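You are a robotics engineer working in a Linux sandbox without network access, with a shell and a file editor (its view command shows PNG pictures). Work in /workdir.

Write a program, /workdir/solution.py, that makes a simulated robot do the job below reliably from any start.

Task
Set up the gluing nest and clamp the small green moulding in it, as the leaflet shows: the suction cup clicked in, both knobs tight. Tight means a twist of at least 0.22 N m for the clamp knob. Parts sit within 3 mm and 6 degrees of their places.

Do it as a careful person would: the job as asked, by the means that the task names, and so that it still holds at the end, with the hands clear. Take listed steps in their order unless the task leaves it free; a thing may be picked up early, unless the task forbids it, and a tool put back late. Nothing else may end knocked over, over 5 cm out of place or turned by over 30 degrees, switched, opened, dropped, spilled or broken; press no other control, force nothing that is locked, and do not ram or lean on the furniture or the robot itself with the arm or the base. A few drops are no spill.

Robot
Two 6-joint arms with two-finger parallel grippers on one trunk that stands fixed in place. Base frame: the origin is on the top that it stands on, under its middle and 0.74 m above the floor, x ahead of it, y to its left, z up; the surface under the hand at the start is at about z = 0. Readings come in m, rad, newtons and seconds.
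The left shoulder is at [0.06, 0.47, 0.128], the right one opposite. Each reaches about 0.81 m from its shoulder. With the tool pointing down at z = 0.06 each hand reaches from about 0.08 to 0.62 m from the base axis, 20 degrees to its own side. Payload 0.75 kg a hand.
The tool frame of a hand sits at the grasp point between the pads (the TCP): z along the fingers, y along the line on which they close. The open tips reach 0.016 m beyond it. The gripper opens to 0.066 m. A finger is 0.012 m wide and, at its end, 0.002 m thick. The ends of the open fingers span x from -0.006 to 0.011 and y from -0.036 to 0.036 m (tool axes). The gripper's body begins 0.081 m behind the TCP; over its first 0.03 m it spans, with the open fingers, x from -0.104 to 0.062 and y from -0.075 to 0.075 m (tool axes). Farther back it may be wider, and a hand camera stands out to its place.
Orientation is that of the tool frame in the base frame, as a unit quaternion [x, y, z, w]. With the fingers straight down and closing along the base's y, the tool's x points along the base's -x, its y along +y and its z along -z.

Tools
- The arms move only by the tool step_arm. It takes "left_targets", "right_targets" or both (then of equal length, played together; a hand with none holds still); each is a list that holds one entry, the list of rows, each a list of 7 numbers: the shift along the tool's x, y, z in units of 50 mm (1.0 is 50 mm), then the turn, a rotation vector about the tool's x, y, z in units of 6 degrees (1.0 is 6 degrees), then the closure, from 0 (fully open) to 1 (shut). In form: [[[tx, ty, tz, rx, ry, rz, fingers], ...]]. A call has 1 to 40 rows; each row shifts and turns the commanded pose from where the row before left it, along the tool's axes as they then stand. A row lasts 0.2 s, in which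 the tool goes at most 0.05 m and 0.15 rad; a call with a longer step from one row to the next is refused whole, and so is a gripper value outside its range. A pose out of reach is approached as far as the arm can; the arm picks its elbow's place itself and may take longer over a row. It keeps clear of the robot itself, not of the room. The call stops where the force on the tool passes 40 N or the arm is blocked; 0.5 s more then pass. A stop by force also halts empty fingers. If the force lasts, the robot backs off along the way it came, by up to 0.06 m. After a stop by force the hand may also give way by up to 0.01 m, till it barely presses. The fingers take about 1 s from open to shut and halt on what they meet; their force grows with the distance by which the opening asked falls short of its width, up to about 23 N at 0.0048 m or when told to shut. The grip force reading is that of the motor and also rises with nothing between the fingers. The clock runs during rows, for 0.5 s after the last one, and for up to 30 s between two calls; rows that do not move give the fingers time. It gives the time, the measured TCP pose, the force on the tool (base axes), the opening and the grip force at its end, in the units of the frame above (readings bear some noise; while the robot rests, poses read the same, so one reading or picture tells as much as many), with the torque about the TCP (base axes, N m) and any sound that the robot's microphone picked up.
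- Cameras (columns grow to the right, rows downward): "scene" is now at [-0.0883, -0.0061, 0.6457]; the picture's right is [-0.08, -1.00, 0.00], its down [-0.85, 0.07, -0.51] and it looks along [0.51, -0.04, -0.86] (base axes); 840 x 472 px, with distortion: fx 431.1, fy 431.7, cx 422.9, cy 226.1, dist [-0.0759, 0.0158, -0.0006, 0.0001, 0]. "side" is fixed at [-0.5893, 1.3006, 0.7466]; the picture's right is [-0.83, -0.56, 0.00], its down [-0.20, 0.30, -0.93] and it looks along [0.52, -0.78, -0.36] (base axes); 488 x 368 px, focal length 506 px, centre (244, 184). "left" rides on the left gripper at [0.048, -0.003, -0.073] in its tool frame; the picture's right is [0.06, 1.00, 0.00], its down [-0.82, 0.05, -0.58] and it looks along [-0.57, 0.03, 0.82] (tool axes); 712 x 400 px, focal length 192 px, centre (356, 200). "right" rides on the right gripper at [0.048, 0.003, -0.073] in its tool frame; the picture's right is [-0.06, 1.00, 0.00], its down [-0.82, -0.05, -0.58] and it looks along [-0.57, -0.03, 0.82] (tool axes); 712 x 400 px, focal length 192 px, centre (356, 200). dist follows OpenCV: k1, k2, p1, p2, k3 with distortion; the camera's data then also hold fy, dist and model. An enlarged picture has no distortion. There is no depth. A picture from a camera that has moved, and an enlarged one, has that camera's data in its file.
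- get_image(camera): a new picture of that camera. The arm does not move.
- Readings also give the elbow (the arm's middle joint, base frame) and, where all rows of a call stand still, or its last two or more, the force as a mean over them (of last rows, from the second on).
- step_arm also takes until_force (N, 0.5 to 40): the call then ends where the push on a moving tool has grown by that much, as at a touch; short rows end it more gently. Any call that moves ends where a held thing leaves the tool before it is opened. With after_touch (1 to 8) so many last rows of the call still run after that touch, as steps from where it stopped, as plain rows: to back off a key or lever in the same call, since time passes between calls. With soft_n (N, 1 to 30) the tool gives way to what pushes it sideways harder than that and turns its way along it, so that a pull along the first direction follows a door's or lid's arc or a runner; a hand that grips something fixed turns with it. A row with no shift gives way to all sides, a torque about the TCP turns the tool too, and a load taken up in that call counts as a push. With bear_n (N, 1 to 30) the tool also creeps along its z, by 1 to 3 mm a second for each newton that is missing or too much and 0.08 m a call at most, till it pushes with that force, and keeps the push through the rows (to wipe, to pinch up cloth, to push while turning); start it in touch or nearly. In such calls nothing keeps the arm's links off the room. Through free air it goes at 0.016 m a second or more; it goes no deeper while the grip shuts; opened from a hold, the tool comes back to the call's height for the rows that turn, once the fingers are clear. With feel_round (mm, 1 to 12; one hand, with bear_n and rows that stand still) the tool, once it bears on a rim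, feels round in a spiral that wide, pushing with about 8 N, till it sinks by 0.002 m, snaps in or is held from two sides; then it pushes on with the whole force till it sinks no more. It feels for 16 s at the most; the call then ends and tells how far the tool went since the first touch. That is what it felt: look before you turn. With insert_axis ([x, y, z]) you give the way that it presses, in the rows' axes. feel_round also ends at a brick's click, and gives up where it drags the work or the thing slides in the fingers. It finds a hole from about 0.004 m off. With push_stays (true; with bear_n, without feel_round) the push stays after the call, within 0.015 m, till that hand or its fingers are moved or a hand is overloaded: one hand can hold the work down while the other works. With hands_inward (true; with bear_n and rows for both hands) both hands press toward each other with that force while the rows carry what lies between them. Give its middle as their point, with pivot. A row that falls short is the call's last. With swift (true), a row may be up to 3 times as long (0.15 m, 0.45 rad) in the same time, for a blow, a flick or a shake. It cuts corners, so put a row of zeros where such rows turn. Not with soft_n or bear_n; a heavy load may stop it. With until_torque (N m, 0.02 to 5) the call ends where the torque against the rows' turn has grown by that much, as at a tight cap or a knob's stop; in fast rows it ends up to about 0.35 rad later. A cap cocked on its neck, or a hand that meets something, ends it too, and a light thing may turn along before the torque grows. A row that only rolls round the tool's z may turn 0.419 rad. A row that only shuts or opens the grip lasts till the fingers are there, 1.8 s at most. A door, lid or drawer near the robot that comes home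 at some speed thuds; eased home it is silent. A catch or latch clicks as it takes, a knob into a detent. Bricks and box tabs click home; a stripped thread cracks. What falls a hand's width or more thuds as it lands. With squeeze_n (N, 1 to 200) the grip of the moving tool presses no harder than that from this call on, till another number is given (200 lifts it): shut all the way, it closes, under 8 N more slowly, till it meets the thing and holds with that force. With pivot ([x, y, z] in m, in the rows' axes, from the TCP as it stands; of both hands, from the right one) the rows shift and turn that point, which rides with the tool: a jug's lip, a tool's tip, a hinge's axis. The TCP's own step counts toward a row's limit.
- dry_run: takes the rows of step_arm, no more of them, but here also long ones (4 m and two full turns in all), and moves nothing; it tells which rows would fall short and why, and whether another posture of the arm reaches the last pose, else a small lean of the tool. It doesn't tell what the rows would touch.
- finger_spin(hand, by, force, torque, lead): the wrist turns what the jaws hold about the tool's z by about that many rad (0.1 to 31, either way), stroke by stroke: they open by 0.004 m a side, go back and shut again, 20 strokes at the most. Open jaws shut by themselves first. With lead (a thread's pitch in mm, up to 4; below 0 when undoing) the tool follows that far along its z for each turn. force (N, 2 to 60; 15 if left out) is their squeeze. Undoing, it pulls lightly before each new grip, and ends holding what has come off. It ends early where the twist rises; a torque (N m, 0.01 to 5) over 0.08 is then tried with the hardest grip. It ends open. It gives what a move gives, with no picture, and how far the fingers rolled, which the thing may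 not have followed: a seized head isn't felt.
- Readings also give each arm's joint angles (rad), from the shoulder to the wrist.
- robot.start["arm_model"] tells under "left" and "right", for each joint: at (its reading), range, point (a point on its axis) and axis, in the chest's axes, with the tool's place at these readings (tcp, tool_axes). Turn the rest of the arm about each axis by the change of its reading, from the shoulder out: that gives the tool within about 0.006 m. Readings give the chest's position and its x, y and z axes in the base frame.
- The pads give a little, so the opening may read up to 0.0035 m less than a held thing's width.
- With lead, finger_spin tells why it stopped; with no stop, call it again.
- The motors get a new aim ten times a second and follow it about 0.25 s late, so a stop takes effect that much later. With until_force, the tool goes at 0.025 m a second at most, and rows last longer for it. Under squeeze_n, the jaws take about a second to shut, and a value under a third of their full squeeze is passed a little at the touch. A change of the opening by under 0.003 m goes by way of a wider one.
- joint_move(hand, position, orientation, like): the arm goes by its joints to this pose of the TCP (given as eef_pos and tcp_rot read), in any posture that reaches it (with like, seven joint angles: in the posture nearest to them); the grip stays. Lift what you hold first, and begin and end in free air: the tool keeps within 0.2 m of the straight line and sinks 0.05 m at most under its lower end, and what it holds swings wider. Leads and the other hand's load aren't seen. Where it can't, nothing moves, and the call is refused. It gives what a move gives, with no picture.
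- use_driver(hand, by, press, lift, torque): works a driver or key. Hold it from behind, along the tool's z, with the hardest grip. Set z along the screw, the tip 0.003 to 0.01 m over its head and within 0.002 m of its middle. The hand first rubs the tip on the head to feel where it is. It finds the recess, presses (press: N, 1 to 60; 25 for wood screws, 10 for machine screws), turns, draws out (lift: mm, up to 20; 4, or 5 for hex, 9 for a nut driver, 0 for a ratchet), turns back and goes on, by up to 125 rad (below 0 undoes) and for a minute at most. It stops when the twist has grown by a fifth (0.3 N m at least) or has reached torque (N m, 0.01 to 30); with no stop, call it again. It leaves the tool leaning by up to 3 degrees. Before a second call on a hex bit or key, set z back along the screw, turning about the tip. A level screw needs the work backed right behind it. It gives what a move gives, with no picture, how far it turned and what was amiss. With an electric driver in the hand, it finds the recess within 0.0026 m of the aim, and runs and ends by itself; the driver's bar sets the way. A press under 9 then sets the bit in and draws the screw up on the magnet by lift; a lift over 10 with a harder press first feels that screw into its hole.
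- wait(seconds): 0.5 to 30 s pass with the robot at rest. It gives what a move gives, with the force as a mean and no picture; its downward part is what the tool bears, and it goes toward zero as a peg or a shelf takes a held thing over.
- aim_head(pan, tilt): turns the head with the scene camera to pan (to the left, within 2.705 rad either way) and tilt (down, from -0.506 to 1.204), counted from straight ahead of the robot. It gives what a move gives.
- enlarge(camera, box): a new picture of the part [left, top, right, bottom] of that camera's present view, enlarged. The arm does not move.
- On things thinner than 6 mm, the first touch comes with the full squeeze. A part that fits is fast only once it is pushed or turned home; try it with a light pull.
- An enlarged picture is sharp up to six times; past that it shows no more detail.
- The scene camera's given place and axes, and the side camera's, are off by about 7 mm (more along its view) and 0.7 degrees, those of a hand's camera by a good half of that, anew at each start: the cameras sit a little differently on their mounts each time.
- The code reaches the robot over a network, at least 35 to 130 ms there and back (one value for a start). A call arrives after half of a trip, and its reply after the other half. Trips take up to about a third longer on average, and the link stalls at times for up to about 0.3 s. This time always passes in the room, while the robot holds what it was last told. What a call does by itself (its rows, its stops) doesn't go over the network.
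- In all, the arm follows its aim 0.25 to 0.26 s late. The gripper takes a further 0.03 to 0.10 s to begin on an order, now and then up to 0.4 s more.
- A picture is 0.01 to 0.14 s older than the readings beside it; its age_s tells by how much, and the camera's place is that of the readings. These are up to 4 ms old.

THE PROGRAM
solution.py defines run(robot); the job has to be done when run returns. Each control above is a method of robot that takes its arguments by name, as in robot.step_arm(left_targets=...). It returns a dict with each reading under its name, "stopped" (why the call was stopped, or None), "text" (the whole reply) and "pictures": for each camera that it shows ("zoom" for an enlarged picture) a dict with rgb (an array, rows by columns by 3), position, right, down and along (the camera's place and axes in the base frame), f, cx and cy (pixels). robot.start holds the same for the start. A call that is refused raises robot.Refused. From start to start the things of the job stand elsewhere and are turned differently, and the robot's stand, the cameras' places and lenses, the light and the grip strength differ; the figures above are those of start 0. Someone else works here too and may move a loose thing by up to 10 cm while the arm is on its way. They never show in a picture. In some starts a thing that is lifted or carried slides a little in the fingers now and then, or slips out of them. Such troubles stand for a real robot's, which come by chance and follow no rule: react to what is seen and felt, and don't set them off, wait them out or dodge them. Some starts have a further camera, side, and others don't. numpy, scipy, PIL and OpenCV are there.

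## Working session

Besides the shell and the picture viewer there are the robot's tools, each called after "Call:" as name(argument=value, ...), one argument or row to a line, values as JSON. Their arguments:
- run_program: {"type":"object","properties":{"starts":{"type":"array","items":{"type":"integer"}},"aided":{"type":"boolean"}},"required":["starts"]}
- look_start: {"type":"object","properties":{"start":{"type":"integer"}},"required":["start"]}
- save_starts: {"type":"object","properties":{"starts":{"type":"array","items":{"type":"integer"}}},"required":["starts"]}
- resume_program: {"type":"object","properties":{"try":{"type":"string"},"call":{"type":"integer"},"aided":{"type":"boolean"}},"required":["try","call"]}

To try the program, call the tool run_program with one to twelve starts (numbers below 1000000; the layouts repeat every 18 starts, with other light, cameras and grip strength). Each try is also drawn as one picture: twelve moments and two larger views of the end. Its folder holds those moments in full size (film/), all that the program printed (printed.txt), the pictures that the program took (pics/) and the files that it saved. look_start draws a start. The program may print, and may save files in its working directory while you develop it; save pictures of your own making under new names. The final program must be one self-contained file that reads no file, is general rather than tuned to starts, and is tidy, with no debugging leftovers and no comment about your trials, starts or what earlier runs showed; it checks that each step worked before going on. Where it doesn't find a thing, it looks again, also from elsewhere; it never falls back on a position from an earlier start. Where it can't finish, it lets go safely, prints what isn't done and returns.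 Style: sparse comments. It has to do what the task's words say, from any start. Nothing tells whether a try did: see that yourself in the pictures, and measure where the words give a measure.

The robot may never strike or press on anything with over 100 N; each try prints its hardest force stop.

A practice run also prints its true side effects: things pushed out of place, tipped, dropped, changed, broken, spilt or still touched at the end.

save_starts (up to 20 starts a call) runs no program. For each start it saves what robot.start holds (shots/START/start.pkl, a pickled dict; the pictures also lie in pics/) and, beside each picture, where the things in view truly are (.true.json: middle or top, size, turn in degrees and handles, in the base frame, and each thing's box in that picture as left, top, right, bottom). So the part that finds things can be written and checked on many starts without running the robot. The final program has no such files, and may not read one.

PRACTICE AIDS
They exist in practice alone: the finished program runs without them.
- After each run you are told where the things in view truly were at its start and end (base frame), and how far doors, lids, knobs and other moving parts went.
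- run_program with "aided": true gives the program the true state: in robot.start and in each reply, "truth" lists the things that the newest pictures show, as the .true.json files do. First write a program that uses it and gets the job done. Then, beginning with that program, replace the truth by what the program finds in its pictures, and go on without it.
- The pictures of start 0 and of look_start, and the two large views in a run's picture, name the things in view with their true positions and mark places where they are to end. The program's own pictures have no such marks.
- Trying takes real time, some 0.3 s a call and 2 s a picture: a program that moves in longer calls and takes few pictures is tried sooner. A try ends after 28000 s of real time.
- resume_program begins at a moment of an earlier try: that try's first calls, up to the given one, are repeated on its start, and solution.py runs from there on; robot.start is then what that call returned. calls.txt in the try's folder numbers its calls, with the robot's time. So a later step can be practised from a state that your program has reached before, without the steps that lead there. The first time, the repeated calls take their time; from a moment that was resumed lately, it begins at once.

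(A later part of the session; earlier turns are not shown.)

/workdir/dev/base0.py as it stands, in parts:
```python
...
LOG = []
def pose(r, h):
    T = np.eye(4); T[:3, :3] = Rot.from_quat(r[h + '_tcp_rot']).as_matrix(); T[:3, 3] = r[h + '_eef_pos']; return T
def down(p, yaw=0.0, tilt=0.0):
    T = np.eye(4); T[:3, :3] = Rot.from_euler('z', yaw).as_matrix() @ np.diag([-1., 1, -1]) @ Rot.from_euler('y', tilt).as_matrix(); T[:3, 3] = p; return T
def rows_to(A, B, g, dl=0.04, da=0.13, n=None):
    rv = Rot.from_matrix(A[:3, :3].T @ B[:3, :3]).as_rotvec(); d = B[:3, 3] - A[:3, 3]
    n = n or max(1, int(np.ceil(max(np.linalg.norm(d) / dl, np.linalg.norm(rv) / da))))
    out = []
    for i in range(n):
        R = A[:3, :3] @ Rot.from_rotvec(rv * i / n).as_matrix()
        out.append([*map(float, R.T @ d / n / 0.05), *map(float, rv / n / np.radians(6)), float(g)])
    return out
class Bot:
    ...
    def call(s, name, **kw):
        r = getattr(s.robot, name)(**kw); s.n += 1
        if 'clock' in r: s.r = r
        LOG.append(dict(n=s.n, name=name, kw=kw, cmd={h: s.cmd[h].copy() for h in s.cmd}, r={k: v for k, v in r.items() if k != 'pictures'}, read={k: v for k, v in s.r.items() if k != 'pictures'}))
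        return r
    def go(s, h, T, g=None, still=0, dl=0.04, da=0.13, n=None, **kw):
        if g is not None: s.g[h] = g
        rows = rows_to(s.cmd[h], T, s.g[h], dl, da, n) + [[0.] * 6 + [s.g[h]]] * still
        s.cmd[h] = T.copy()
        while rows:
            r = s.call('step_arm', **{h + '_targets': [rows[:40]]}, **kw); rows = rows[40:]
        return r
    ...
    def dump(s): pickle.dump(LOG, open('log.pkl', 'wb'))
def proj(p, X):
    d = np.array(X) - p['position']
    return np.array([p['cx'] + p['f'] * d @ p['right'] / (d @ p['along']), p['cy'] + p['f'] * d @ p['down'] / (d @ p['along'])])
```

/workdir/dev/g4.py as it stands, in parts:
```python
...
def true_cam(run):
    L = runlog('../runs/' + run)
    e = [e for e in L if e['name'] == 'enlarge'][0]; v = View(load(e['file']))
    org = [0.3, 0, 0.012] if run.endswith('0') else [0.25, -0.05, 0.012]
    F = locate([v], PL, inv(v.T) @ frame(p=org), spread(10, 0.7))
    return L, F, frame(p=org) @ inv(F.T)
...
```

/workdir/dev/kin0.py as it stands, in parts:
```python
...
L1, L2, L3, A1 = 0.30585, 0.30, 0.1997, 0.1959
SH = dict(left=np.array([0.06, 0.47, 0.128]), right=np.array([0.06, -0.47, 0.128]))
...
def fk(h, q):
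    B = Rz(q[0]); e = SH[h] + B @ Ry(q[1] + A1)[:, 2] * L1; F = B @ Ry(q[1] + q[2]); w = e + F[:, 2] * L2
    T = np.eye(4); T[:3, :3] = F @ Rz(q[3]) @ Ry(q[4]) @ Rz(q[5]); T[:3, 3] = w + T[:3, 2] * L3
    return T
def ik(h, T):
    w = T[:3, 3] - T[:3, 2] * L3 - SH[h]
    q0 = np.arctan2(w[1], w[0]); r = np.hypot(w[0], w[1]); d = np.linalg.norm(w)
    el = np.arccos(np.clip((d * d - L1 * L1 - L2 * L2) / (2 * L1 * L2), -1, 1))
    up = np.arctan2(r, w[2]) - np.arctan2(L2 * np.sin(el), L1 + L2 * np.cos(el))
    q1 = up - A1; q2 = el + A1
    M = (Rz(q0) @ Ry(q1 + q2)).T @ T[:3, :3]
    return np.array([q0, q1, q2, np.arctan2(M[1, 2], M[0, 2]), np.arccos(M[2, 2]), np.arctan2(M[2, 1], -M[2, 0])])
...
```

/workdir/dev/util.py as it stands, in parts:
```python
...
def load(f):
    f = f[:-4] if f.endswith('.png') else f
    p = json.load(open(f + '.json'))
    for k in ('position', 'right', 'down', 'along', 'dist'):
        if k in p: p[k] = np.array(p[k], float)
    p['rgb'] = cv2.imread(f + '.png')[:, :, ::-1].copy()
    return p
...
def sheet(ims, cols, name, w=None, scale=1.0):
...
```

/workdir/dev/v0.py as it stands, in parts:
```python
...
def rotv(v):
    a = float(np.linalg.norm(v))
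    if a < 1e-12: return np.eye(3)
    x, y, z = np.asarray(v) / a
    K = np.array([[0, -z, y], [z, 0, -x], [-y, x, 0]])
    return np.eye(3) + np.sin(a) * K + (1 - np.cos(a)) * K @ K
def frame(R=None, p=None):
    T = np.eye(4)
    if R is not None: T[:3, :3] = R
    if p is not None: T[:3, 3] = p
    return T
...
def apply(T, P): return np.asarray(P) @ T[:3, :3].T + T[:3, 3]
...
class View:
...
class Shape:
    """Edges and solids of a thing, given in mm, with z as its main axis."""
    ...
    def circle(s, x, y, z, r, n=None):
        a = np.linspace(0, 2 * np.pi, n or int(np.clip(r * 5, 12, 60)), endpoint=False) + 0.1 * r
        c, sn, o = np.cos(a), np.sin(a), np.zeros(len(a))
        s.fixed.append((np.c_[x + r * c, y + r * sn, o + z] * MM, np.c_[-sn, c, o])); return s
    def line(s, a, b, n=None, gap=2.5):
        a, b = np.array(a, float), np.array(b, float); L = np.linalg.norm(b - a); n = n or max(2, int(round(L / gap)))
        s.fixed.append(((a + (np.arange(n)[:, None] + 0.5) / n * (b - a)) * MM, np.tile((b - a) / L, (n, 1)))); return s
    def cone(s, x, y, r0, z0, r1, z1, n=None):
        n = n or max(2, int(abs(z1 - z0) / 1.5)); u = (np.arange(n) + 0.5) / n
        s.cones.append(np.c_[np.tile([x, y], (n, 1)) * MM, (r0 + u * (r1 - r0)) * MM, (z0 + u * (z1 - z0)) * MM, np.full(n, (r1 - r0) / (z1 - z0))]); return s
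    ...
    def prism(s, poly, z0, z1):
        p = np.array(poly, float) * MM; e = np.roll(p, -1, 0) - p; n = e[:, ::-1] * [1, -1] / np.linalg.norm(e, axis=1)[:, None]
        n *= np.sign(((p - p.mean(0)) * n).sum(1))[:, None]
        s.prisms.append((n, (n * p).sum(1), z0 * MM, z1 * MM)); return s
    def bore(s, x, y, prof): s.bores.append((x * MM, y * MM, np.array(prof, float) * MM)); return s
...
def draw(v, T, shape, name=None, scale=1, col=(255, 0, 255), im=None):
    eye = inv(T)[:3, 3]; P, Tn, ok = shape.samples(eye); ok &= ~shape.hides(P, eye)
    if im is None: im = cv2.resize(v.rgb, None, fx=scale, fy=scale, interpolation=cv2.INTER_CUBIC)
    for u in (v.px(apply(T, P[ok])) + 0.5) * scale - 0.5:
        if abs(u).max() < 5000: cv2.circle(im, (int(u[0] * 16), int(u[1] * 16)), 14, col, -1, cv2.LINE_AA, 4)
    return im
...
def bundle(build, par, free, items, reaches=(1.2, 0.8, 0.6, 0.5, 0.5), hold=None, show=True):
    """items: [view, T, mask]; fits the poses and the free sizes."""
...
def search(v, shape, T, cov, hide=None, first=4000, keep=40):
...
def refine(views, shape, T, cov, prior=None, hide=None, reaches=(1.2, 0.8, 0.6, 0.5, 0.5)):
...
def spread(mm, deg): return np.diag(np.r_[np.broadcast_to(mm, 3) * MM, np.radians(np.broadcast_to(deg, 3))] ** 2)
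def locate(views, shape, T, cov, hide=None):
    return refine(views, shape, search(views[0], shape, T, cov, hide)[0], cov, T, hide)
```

```bash
cd /workdir/dev; cat > g5.py <<'E'
from util import *; from v0 import *
from g4 import true_cam
import sys
def lathe(prof, rims, sides):
    s = Shape().rev(0, 0, prof)
    for r, z in rims: s.circle(0, 0, z, r, 30)
    for a, b, n in sides: s.cone(0, 0, *a, *b, n)
    return s
def pin(p):
    g = p.get
    prof = [(g('fr') - 1, 0), (g('fr'), 1.5), (g('fr'), g('c0')), (12, g('c0') + .01), (12, g('c1')), (g('br'), g('c1') + .01), (g('br'), g('sh')), (g('tr'), g('sh') + .01), (g('tr'), g('t0')), (g('tt'), g('H'))]
    return lathe(prof, [(g('f0'), 0), (12, g('c0')), (12, g('c1')), (g('br'), g('c1')), (g('br'), g('sh')), (g('tr'), g('sh')), (g('tt'), g('H'))],
                 [((g('fr'), 2), (g('fr'), g('c0') - .5), 6), ((g('br'), g('c1') + 1), (g('br'), g('sh') - 1), 16), ((g('tr'), g('sh') + .5), (g('tr'), g('t0') - .5), 4), ((g('tr'), g('t0')), (g('tt'), g('H')), 4)])
def cup(p):
    g = p.get
    prof = [(g('f0'), 0), (g('fr'), 2), (g('fr'), g('c0')), (g('br'), g('c0') + .01), (g('br'), g('b1')), (g('mr'), g('m0')), (g('nr'), g('n0')), (14, g('l0')), (14, g('H'))]
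    return lathe(prof, [(g('f0'), 0), (g('br'), g('c0')), (g('br'), g('b1')), (g('mr'), g('m0')), (14, g('H'))],
                 [((g('fr'), 3), (g('fr'), g('c0') - .5), 6), ((g('br'), g('c0') + 1), (g('br'), g('b1') - 1), 8), ((g('br'), g('b1')), (g('mr'), g('m0')), 3), ((g('mr'), g('m0')), (g('nr'), g('n0')), 3), ((g('nr'), g('n0')), (14, g('l0')), 5)])
def spacer(p):
    g = p.get
    return lathe([(10, 0), (10, g('H'))], [(g('er'), g('H')), (10, g('z0')), (g('ch'), g('H')), (g('bo'), g('H') - g('cd'))], [((10, 2), (10, 33), 20)]).bore(0, 0, [(g('bo'), -1), (g('bo'), g('H') - g('cd')), (g('ch'), g('H')), (g('ch'), 40)])
def washer(p):
    g = p.get
    return lathe([(12, 0), (12, g('H'))], [(g('er'), g('H')), (12, g('z0')), (g('ch'), g('H')), (g('bo'), g('H') - g('cd'))], [((12, 1), (12, 4), 2)]).bore(0, 0, [(g('bo'), -1), (g('bo'), g('H') - g('cd')), (g('ch'), g('H')), (g('ch'), 40)])
def outline(s, poly, z, cut=1.5, n=None):
    for i, a in enumerate(poly):
        a, b = np.array(a, float), np.array(poly[(i + 1) % len(poly)], float); d = (b - a) / np.linalg.norm(b - a) * cut
        s.line((*(a + d), z), (*(b - d), z), n[i])
def block(p):
    g = p.get; poly = [(-20, -g('w')), (20, -g('w')), (20, g('w')), (-20, g('w'))]
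    s = Shape().prism(poly, 0, g('H')); outline(s, poly, g('H'), 2, [16, 6] * 2); outline(s, poly, 0, 2, [16, 6] * 2)
    for x, y in poly: s.cone(x - np.sign(x) * g('rc'), y - np.sign(y) * g('rc'), g('rc'), 2, g('rc'), 30, 10)
    for x in (-g('hx'), g('hx')):
        s.circle(x, 0, g('H'), g('ch'), 20).circle(x, 0, g('H') - g('cd'), g('bo'), 16).bore(x, 0, [(g('bo'), -1), (g('bo'), g('H') - g('cd')), (g('ch'), g('H')), (g('ch'), 40)])
    return s
def strap(p):
    g = p.get; poly = [(g('x0'), -g('w')), (g('xs'), -g('w')), (g('x1'), -g('nw')), (g('x1'), g('nw')), (g('xs'), g('w')), (g('x0'), g('w'))]
    s = Shape().prism(poly, 0, g('H')); n = [20, 10, 3, 10, 20, 8]; outline(s, poly, g('H'), 2, n); outline(s, poly, 0, 2, n)
    for x, a, b in ((0, g('ch'), g('bo')), (-25, g('ch2'), g('bo2'))):
        s.circle(x, 0, g('H'), a, 20).circle(x, 0, g('H') - g('cd'), b, 16).bore(x, 0, [(b, -1), (b, g('H') - g('cd')), (a, g('H')), (a, 40)])
    return s
def mould(p):
    g = p.get; X, Y = g('X'), g('Y'); poly = [(-X, -Y), (X, -Y), (X, g('ty')), (g('tx'), g('ty')), (g('tx'), Y), (-X, Y)]
    s = Shape().prism([(-X, -Y), (X, -Y), (X, Y), (-X, Y)], 0, g('H')).prism([(X - 1, g('ty')), (g('tx'), g('ty')), (g('tx'), Y), (X - 1, Y)], 0, g('H'))
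    n = [30, 25, 8, 5, 35, 30]; outline(s, poly, g('H'), 5, n); outline(s, poly, 0, 5, n)
    for x, y in ((-42, 45), (-42, -45), (42, -45)):
        s.circle(x, y, g('H'), g('ch'), 24).circle(x, y, 0, g('bo'), 24).bore(x, y, [(g('bo'), -1), (g('bo'), 0), (g('ch'), g('H')), (g('ch'), 40)])
    s.rev(0, 0, [(g('r0'), 1), (g('r1'), g('BH'))]).circle(0, 0, g('BH'), g('rt'), 30).circle(0, 0, g('BH'), g('ri'), 24).cone(0, 0, g('r0'), g('H') + 1, g('r1'), g('BH') - 2, 10).circle(0, 0, g('H'), g('r0'), 30)
    return s
def knob(p):
    g = p.get; s = Shape().rev(0, 0, [(g('r0'), g('z0')), (g('r0'), g('H'))])
    s.circle(0, 0, g('H'), g('bo'), 24)
    for k in range(12):
        R = rotv([0, 0, k * np.pi / 6])
        for z in (g('H'), g('z0')):
            for sg in (1, -1):
                s.line(R @ [g('r0'), sg * g('ww'), z], R @ [18, sg * g('wt'), z], 2)
    return s
PARTS = {
 'pin': (pin, dict(f0=5, fr=6, c0=11.5, c1=14.5, br=7.5, sh=46, tr=4, t0=52, tt=1, H=57), 28),
 'cup': (cup, dict(f0=3.5, fr=5, c0=12, br=8, b1=25, mr=11, m0=29, nr=8.5, n0=33, l0=42, H=43), 22),
 'spacer': (spacer, dict(H=35, er=9.7, z0=0.3, ch=5.8, bo=4.4, cd=1.4), 18),
 'washer': (washer, dict(H=5, er=11.6, z0=0.3, ch=5.8, bo=4.4, cd=1.4), 2.5),
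 'block': (block, dict(w=8, H=32, rc=1.5, hx=11, ch=4.3, bo=3.3, cd=1.2), 16),
 'strap': (strap, dict(x0=-35, x1=42, xs=19, w=11, nw=4.5, H=12, ch=5.6, bo=4.4, ch2=4.6, bo2=3.4, cd=1.2), 6),
 'moulding': (mould, dict(X=55, Y=60, tx=85, ty=37, H=3, ch=5.3, bo=5.3, r0=9.5, r1=9, rt=8.3, ri=5, BH=21), 11),
 'knob': (knob, dict(r0=16, z0=0, H=23, bo=3.8, ww=3.2, wt=0.6), 12)}
if __name__ == '__main__':
    ims = []; out = {}
    data = [true_cam(r) + (r,) for r in ('005_start0', '005_start3')]
    for name, (build, par, zc) in PARTS.items():
        if len(sys.argv) > 1 and name not in sys.argv[1:]: continue
        items = []; sh = build(par)
        for L, F, C, run in data:
            for e in L:
                t = e.get('what')
                if not isinstance(t, dict) or name not in t['name'] or e['name'] != 'enlarge': continue
                v = View(load(e['file'])); best = None
                for yaw in (np.arange(0, 360, 15) if t['tilt'] else [0, 10, 20] if name == 'knob' else [0, 90, 180, 270] if name in ('block', 'strap', 'moulding') else [0]):
                    R = rotv([0, 0, np.radians(t['yaw'] + yaw)]) @ rotv([np.radians(t['tilt']), 0, 0])
                    ctr = np.array({'strap': [3.5, 0, zc], 'moulding': [15, 0, zc]}.get(name, [0, 0, zc])) * MM
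                    T = inv(v.T) @ frame(R, t['centre']) @ frame(p=-ctr)
                    cov = spread(10, [2.5, 2.5, 5 if name in ('block', 'strap', 'moulding', 'knob') else 0.1])
                    T1, sc = search(v, sh, T, cov)
                    if best is None or sc > best[0]: best = sc, T1, T, cov
                G = refine([v], sh, best[1], best[3], best[2]); print(name, e['kw']['camera'], round(best[0], 2), round(G.share, 2), end=' | ')
                mask = None
                if name != 'washer' and v.w == 712:
                    g = v.rgb.max(2); mask = cv2.dilate(cv2.morphologyEx((g < 45).astype(np.uint8), cv2.MORPH_OPEN, np.ones((25, 25))), np.ones((15, 15))) > 0
                if best[0] > 0.1: items.append([v, G.T, mask])
        print()
        par = bundle(build, par, list(par), items, (2.0, 1.5, 1.2, 0.8, 0.8, 0.6, 0.5, 0.5), hold=np.array([1e3, 1e3, 1e3, 1e2, 1e2, 1e2]))
        out[name] = par
        for v, T, m in items[:2] + items[-4:] if name in ('pin', 'cup') else (items[:1] + items[-2:]):
            c = v.px(apply(T, [0, 0, zc * MM])); r = int((75 if name == 'moulding' else 45 if name == 'strap' else 33) * MM * v.f / T[2, 3])
            im = draw(v, T, build(par), scale=2); ims.append(cv2.resize(cv2.getRectSubPix(im, (4 * r, 4 * r), tuple(2 * c)), (280, 280), interpolation=cv2.INTER_AREA))
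    sheet(ims, 6, '../pics/a.png')
E
time python3 g5.py
```

```text
stud 65.2 0.2
guide 48.7 0.1
dowel 12.4 0.3
thread 36.1 2.0
bottom -10.0 0.8
pin scene 0.46 0.79 | pin left 0.5 0.77 | pin left 0.38 0.67 | pin left 0.49 0.72 | pin scene 0.41 0.85 | pin scene 0.39 0.72 | pin scene 0.18 0.17 | pin left 0.19 0.42 | pin left 0.18 0.41 | pin left 0.23 0.72 | pin right 0.49 0.71 | pin right 0.35 0.62 | pin right 0.44 0.73 | 
f0=4.81(0.06)  fr=5.90(0.03)  c0=11.03(0.06)  c1=13.99(0.06)  br=7.16(0.01)  sh=44.13(0.10)  tr=4.14(0.01)  t0=50.02(0.14)  tt=1.20(0.01)  H=54.39(0.12) | med px 0.16
cup scene 0.47 0.57 | cup left 0.52 0.84 | cup left 0.54 1.0 | cup left 0.44 0.75 | cup scene 0.22 0.42 | cup left 0.28 0.5 | cup left 0.28 0.55 | cup left 0.35 0.56 | 
f0=2.85(0.06)  fr=4.89(0.03)  c0=12.22(0.04)  br=8.83(0.03)  b1=26.68(0.07)  mr=12.51(0.02)  m0=31.08(0.08)  nr=8.77(0.05)  n0=35.35(0.10)  l0=42.64(0.09)  H=43.85(0.10) | med px 0.21
spacer scene 0.56 0.97 | spacer scene 0.58 0.93 | spacer right 0.5 0.9 | spacer right 0.61 0.99 | spacer right 0.6 0.99 | spacer scene 0.51 0.93 | spacer right 0.5 0.92 | spacer right 0.55 0.94 | spacer right 0.56 0.96 | 
H=35.35(0.28)  er=9.78(0.02)  z0=-0.05(0.28)  ch=5.71(0.01)  bo=4.44(0.01)  cd=1.25(0.05) | med px 0.34
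washer scene 0.46 0.52 | washer scene 0.46 0.5 | washer right 0.35 0.69 | washer right 0.37 0.69 | washer right 0.48 0.7 | washer scene 0.44 0.52 | washer scene 0.45 0.58 | washer right 0.36 0.66 | washer right 0.37 0.72 | washer right 0.44 0.68 | 
H=4.85(0.25)  er=11.82(0.02)  z0=0.44(0.25)  ch=4.62(0.01)  bo=3.88(0.01)  cd=1.12(0.03) | med px 0.43
block scene 0.54 0.85 | block right 0.62 0.97 | block right 0.62 0.97 | block right 0.6 0.95 | block scene 0.62 0.93 | block scene 0.57 0.89 | block right 0.56 0.94 | block right 0.59 0.97 | block right 0.6 0.96 | 
w=8.03(0.01)  H=31.21(0.18)  rc=2.67(0.11)  hx=10.90(0.01)  ch=3.30(0.01)  bo=3.30(0.01)  cd=0.43(0.04) | med px 0.22
strap scene 0.58 0.84 | strap right 0.58 0.92 | strap right 0.56 0.93 | strap right 0.56 0.84 | strap right 0.54 0.93 | strap right 0.37 0.96 | strap right 0.55 0.95 | 
x0=-34.09(0.02)  x1=43.11(0.07)  xs=19.93(0.10)  w=11.11(0.01)  nw=5.06(0.03)  H=11.78(0.14)  ch=5.65(0.01)  bo=4.43(0.01)  ch2=4.74(0.01)  bo2=3.53(0.01)  cd=1.22(0.05) | med px 0.07
moulding scene 0.51 0.57 | moulding left 0.55 0.55 | moulding left 0.57 0.51 | moulding left 0.51 0.57 | moulding scene 0.53 0.7 | moulding left 0.54 0.56 | moulding left 0.58 0.53 | moulding left 0.5 0.41 | 
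X=56.14(0.01)  Y=60.13(0.01)  tx=84.14(0.03)  ty=35.90(0.02)  H=0.00(0.02)  ch=5.06(0.01)  bo=5.06(0.01)  r0=8.92(0.02)  r1=8.97(0.03)  rt=8.83(0.02)  ri=4.77(0.02)  BH=17.90(0.05) | med px 0.09
knob scene 0.41 0.59 | knob right 0.45 0.75 | knob right 0.51 0.66 | knob right 0.45 0.59 | knob scene 0.4 0.62 | knob scene 0.4 0.65 | knob right 0.43 0.74 | knob right 0.46 0.68 | knob right 0.42 0.6 | 
r0=16.20(0.24)  z0=1.40(0.27)  H=21.59(0.27)  bo=4.34(0.04)  ww=3.35(0.28)  wt=1.16(0.18) | med px 0.29
real	0m20.719s
user	0m20.431s
sys	0m0.388s
```

View /workdir/pics/a.png

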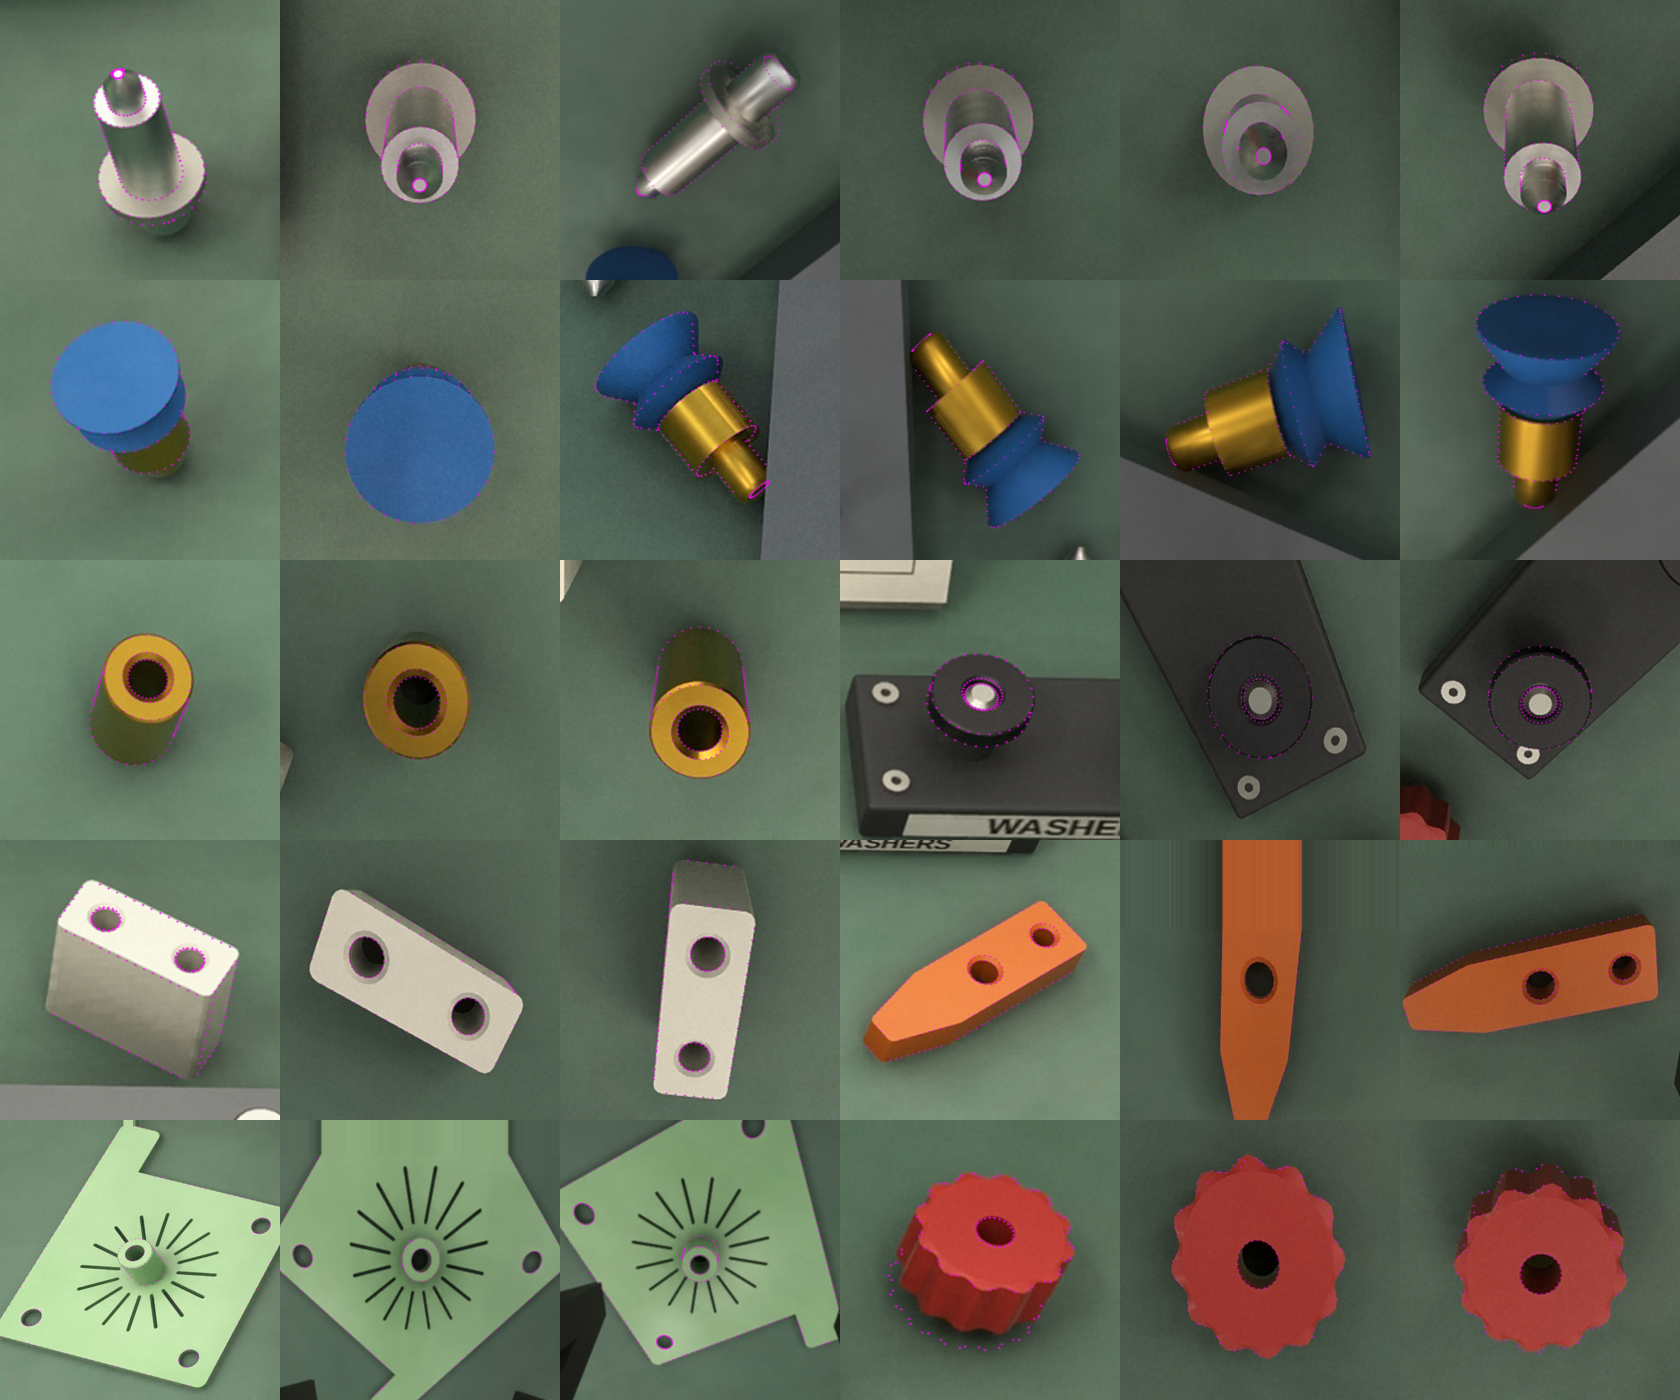

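```bash
cd /workdir/dev; python3 - <<'E'
s = open('g5.py').read()
s = s.replace("dict(f0=5, fr=6, c0=11.5, c1=14.5, br=7.5, sh=46, tr=4, t0=52, tt=1, H=57)", "dict(f0=4.5, fr=6, c0=13.8, c1=16.8, br=7.1, sh=47, tr=4.1, t0=52.8, tt=1.2, H=57)")
s = s.replace("dict(r0=16, z0=0, H=23, bo=3.8, ww=3.2, wt=0.6)", "dict(r0=16.2, z0=7, H=23, bo=4.2, ww=3.3, wt=1.1)")
s = s.replace("dict(w=8, H=32, rc=1.5, hx=11, ch=4.3, bo=3.3, cd=1.2)", "dict(w=8, H=32, rc=2, hx=11, ch=4.6, bo=3.35, cd=1.2)")
s = s.replace("(280, 280)", "(400, 400)").replace("sheet(ims, 6,", "sheet(ims[2:6] + ims[-3:], 4,").replace("items[:2] + items[-4:] if", "items[:2] + items[6:10] if")
open('g5.py', 'w').write(s)
E
python3 g5.py pin block knob | tail -6 | cut -c1-400
```

```text
pin scene 0.48 0.9 | pin left 0.54 0.95 | pin left 0.41 0.91 | pin left 0.51 0.91 | pin scene 0.42 0.88 | pin scene 0.43 0.9 | pin scene 0.25 0.55 | pin left 0.19 0.34 | pin left 0.17 0.52 | pin left 0.24 0.5 | pin right 0.52 0.92 | pin right 0.4 0.84 | pin right 0.47 0.92 | 
f0=4.12(0.07)  fr=6.04(0.04)  c0=13.65(0.06)  c1=16.73(0.06)  br=7.18(0.01)  sh=46.13(0.10)  tr=4.15(0.01)  t0=52.20(0.13)  tt=1.21(0.01)  H=56.29(0.11) | med px 0.15
block scene 0.52 0.73 | block right 0.6 0.91 | block right 0.59 0.89 | block right 0.57 0.87 | block scene 0.61 0.85 | block scene 0.56 0.81 | block right 0.55 0.87 | block right 0.56 0.91 | block right 0.57 0.89 | 
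w=8.03(0.01)  H=31.23(0.18)  rc=2.70(0.11)  hx=10.90(0.01)  ch=3.30(0.01)  bo=3.30(0.01)  cd=0.45(0.04) | med px 0.22
knob scene 0.48 0.59 | knob right 0.53 0.93 | knob right 0.57 0.89 | knob right 0.52 0.93 | knob scene 0.53 0.79 | knob scene 0.51 0.69 | knob right 0.51 0.93 | knob right 0.53 0.87 | knob right 0.5 0.92 | 
r0=16.36(0.24)  z0=7.80(0.26)  H=22.19(0.26)  bo=4.39(0.04)  ww=3.43(0.28)  wt=1.48(0.18) | med px 0.18
```

View /workdir/pics/a.png

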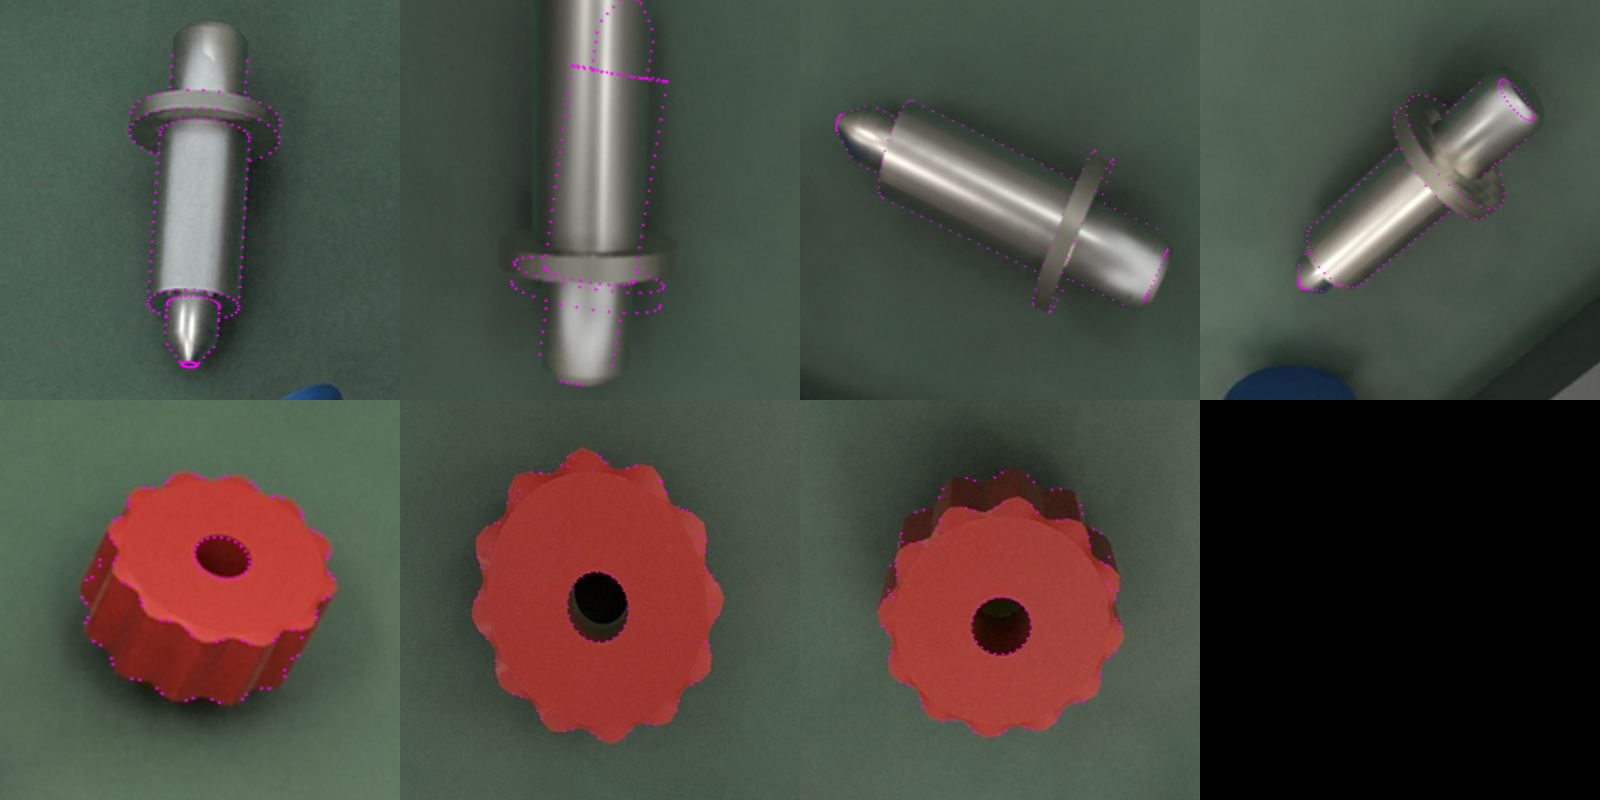

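```bash
cd /workdir
cat > dev/e3.py <<'E'
def run(robot):
    b = Bot(robot); rng = np.random.default_rng(1)
    tr = robot.start['truth']
    b.go('left', down([0.25, 0.5, 0.25])); b.go('right', down([0.25, -0.5, 0.25]))
    b.call('aim_head', pan=0.0, tilt=1.05)
    p = b.call('get_image', camera='scene')['pictures']['scene']
    w = [t['centre'] for t in tr if 'washer' in t['name']]
    c = np.mean(w, 0) + [-0.13, 0.22, 0]; c[2] = 0.016
    q = proj(p, c); b.call('enlarge', camera='scene', box=[int(q[0] - 120), int(q[1] - 68), int(q[0] + 120), int(q[1] + 68)]); LOG[-1]['what'] = ('scene', c)
    D = np.array([3, 20, 10, 8, 5, 4]) * 1e-3
    def path(h, qs, **kw):
        rows = []
        for q in qs:
            T = fk(h, q); rows += rows_to(b.cmd[h], T, b.g[h], 0.049, 0.149); b.cmd[h] = T
        return b.call('step_arm', **{h + '_targets': [rows]}, **kw)
    for h, sg in (('left', 1), ('right', -1)):
        n = 0
        b.go(h, down(c + [-0.03, 0.15 * sg, 0.2]))
        while n < 12:
            X = c + [rng.uniform(-0.12, 0.03), sg * rng.uniform(-0.1, 0.2), rng.uniform(0.11, 0.17)]
            T = down(X, -sg * rng.uniform(-0.5, 2.5), rng.choice([0, 0, 0.5, -0.5]))
            q = ik(h, T)
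            if np.linalg.norm(X - T[:3, 2] * L3 - SH[h]) > 0.585 or q[4] < 0.5 or q[4] > 2.1 or abs(q[5]) > 2.8: continue
            b.go(h, T, still=3); b.call('get_image', camera=h); LOG[-1]['what'] = ('cal', h); n += 1
        X = c + [-0.03, 0.07 * sg, 0.1]
        b.go(h, down(X + [0, 0, 0.03]))
        for m, pat in enumerate(([0, 0], [1, 1, -1, -1, 0.5, 0], [2, -2, 1.6, -1.6, 1.2, -1.2, 0.6, 0], [1.5, 1.5, -1.2, -1.2, 0.9, 0.9, -0.6, -0.6, 0], [3, -3, 2.5, -2, 1.5, -1, 0.5, 0])):
            for k in range(6):
                q = ik(h, down(X + rng.uniform(-0.008, 0.008, 3)))
                path(h, [q + a * D * [1, 1, -1, 1, -1, 1] for a in pat]); LOG[-1]['what'] = ('dither', h, m)
                if m in (0, 2) and k < 4: b.call('get_image', camera=h); LOG[-1]['what'] = ('back', h)
        X = c + [-0.065, 0.07 * sg, 0.05]
        b.go(h, down(X), g=0.95, still=5)
        b.go(h, down(X - [0, 0, 0.06]), dl=0.003, until_force=5); LOG[-1]['what'] = ('touch', h)
        b.call('wait', seconds=0.5); LOG[-1]['what'] = ('touch', h)
        b.cmd[h] = pose(b.r, h)
        for dz in [0, -1, -1, -1, -1, -1, -1, -1, 1, 1, 1, 1, 1, 1, 1, 1, 1, 1]:
            T = b.cmd[h].copy(); T[2, 3] += dz * 0.004
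            b.go(h, T, still=3); LOG[-1]['what'] = ('push', h)
        b.go(h, down(X + [0, 0, 0.1]), g=0); LOG[-1]['what'] = ('push', h)
        b.go(h, down([0.25, 0.5 * sg, 0.25]))
    b.dump()
E
cat dev/base0.py dev/kin0.py dev/e3.py > solution.py
```

```text
(no output)
```

Call:
run_program(
  starts=[0,1,9],
  aided=true,
)

```text
start 0: the program ran to its end; ended at 278 s after 179 calls; force stops 2, the hardest at 44 N; side effects: none; picture: runs/006_start0/film.png
truly, at the start (base frame, m): nest pin middle [0.626, 0.258, 0.028], turned 131.0 degrees; nest pin middle [0.497, 0.311, 0.028], turned -48.0 degrees; nest pin middle [0.337, 0.169, 0.028], turned 140.0 degrees; small green moulding middle [0.302, 0.339, 0.011], turned -105.0 degrees; rest block middle [0.406, -0.097, 0.016], turned -31.0 degrees; brass spacer middle [0.096, -0.073, 0.018], turned 148.0 degrees; clamp strap middle [0.624, -0.392, 0.006], turned -112.0 degrees; clamp washer middle [0.428, -0.195, 0.027], turned -90.0 degrees; rest block middle [0.442, -0.444, 0.016], turned 127.0 degrees; brass spacer middle [0.195, -0.338, 0.018], turned 94.0 degrees; clamp strap middle [0.351, -0.239, 0.006], turned -57.0 degrees; clamp washer middle [0.428, -0.245, 0.027], turned -90.0 degrees; suction cup middle [0.217, 0.211, 0.022], turned -57.0 degrees; clamp knob middle [0.462, -0.312, 0.012], turned -94.0 degrees; clamp knob middle [0.294, -0.546, 0.012], turned -99.0 degrees; leaflet middle [0.573, 0.013, 0.133], turned -90.0 degrees
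truly, at the end (base frame, m): nest pin middle [0.626, 0.258, 0.028], turned 131.0 degrees; nest pin middle [0.497, 0.311, 0.028], turned -48.0 degrees; nest pin middle [0.337, 0.169, 0.028], turned 140.0 degrees; small green moulding middle [0.302, 0.339, 0.011], turned -105.0 degrees; rest block middle [0.406, -0.097, 0.016], turned -31.0 degrees; brass spacer middle [0.096, -0.073, 0.018], turned 148.0 degrees; clamp strap middle [0.624, -0.392, 0.006], turned -112.0 degrees; clamp washer middle [0.428, -0.195, 0.027], turned -90.0 degrees; rest block middle [0.442, -0.444, 0.016], turned 127.0 degrees; brass spacer middle [0.195, -0.338, 0.018], turned 94.0 degrees; clamp strap middle [0.351, -0.239, 0.006], turned -57.0 degrees; clamp washer middle [0.428, -0.245, 0.027], turned -90.0 degrees; suction cup middle [0.217, 0.211, 0.022], turned -57.0 degrees; clamp knob middle [0.462, -0.312, 0.012], turned -94.0 degrees; clamp knob middle [0.294, -0.546, 0.012], turned -99.0 degrees

start 1: the program ran to its end; ended at 293 s after 179 calls; force stops 1, the hardest at 43 N; side effects: none; picture: runs/006_start1/film.png
truly, at the start (base frame, m): nest pin middle [0.457, 0.008, 0.028], turned 105.0 degrees; nest pin middle [0.462, -0.047, 0.028], turned -167.0 degrees; nest pin middle [0.494, 0.062, 0.01], turned -88.0 degrees; small green moulding middle [0.168, 0.138, 0.011], turned 170.0 degrees; rest block middle [0.66, -0.346, 0.016], turned -4.0 degrees; brass spacer middle [0.457, -0.179, 0.018], turned -166.0 degrees; clamp strap middle [0.125, -0.212, 0.006], turned -142.0 degrees; clamp washer middle [0.478, -0.245, 0.027], turned -90.0 degrees; rest block middle [0.545, -0.447, 0.016], turned -127.0 degrees; brass spacer middle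 [0.3, -0.283, 0.018], turned 29.0 degrees; clamp strap middle [0.417, -0.438, 0.006], turned -135.0 degrees; clamp washer middle [0.478, -0.295, 0.027], turned -90.0 degrees; suction cup middle [0.551, 0.4, 0.022], turned -8.0 degrees; clamp knob middle [0.29, -0.498, 0.012], turned -128.0 degrees; clamp knob middle [0.464, -0.122, 0.012], turned 130.0 degrees; leaflet middle [0.626, -0.046, 0.133], turned -90.0 degrees
truly, at the end (base frame, m): nest pin middle [0.457, 0.008, 0.028], turned 105.0 degrees; nest pin middle [0.462, -0.047, 0.028], turned -167.0 degrees; nest pin middle [0.494, 0.062, 0.01], turned -88.0 degrees; small green moulding middle [0.168, 0.138, 0.011], turned 170.0 degrees; rest block middle [0.66, -0.346, 0.016], turned -4.0 degrees; brass spacer middle [0.457, -0.179, 0.018], turned -166.0 degrees; clamp strap middle [0.125, -0.212, 0.006], turned -142.0 degrees; clamp washer middle [0.478, -0.245, 0.027], turned -90.0 degrees; rest block middle [0.545, -0.447, 0.016], turned -127.0 degrees; brass spacer middle [0.3, -0.283, 0.018], turned 29.0 degrees; clamp strap middle [0.417, -0.438, 0.006], turned -135.0 degrees; clamp washer middle [0.478, -0.295, 0.027], turned -90.0 degrees; suction cup middle [0.551, 0.4, 0.022], turned -8.0 degrees; clamp knob middle [0.29, -0.498, 0.012], turned -128.0 degrees; clamp knob middle [0.464, -0.122, 0.012], turned 130.0 degrees

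start 9: the program ran to its end; ended at 292 s after 179 calls; force stops 1, the hardest at 42 N; side effects: none; picture: runs/006_start9/film.png
truly, at the start (base frame, m): nest pin middle [0.615, 0.306, 0.028], turned -50.0 degrees; nest pin middle [0.407, 0.231, 0.028], turned 152.0 degrees; nest pin middle [0.571, 0.415, 0.01], turned 93.0 degrees; small green moulding middle [0.274, 0.341, 0.011], turned 172.0 degrees; rest block middle [0.464, 0.021, 0.016], turned 32.0 degrees; brass spacer middle [0.284, -0.377, 0.018], turned 132.0 degrees; clamp strap middle [0.148, -0.053, 0.006], turned 60.0 degrees; clamp washer middle [0.478, -0.145, 0.027], turned -90.0 degrees; rest block middle [0.355, -0.364, 0.016], turned -118.0 degrees; brass spacer middle [0.286, -0.306, 0.018], turned -1.0 degrees; clamp strap middle [0.159, -0.272, 0.006], turned -5.0 degrees; clamp washer middle [0.478, -0.195, 0.027], turned -90.0 degrees; suction cup middle [0.112, 0.111, 0.022], turned -117.0 degrees; clamp knob middle [0.388, -0.134, 0.012], turned 94.0 degrees; clamp knob middle [0.509, -0.341, 0.012], turned -21.0 degrees; leaflet middle [0.618, 0.049, 0.133], turned -89.0 degrees
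truly, at the end (base frame, m): nest pin middle [0.615, 0.306, 0.028], turned -50.0 degrees; nest pin middle [0.407, 0.231, 0.028], turned 152.0 degrees; nest pin middle [0.571, 0.415, 0.01], turned 93.0 degrees; small green moulding middle [0.274, 0.341, 0.011], turned 172.0 degrees; rest block middle [0.464, 0.021, 0.016], turned 32.0 degrees; brass spacer middle [0.284, -0.377, 0.018], turned 132.0 degrees; clamp strap middle [0.148, -0.053, 0.006], turned 60.0 degrees; clamp washer middle [0.478, -0.145, 0.027], turned -90.0 degrees; rest block middle [0.355, -0.364, 0.016], turned -118.0 degrees; brass spacer middle [0.286, -0.306, 0.018], turned -1.0 degrees; clamp strap middle [0.159, -0.272, 0.006], turned -5.0 degrees; clamp washer middle [0.478, -0.195, 0.027], turned -90.0 degrees; suction cup middle [0.112, 0.111, 0.022], turned -117.0 degrees; clamp knob middle [0.388, -0.134, 0.012], turned 94.0 degrees; clamp knob middle [0.509, -0.341, 0.012], turned -21.0 degrees
```

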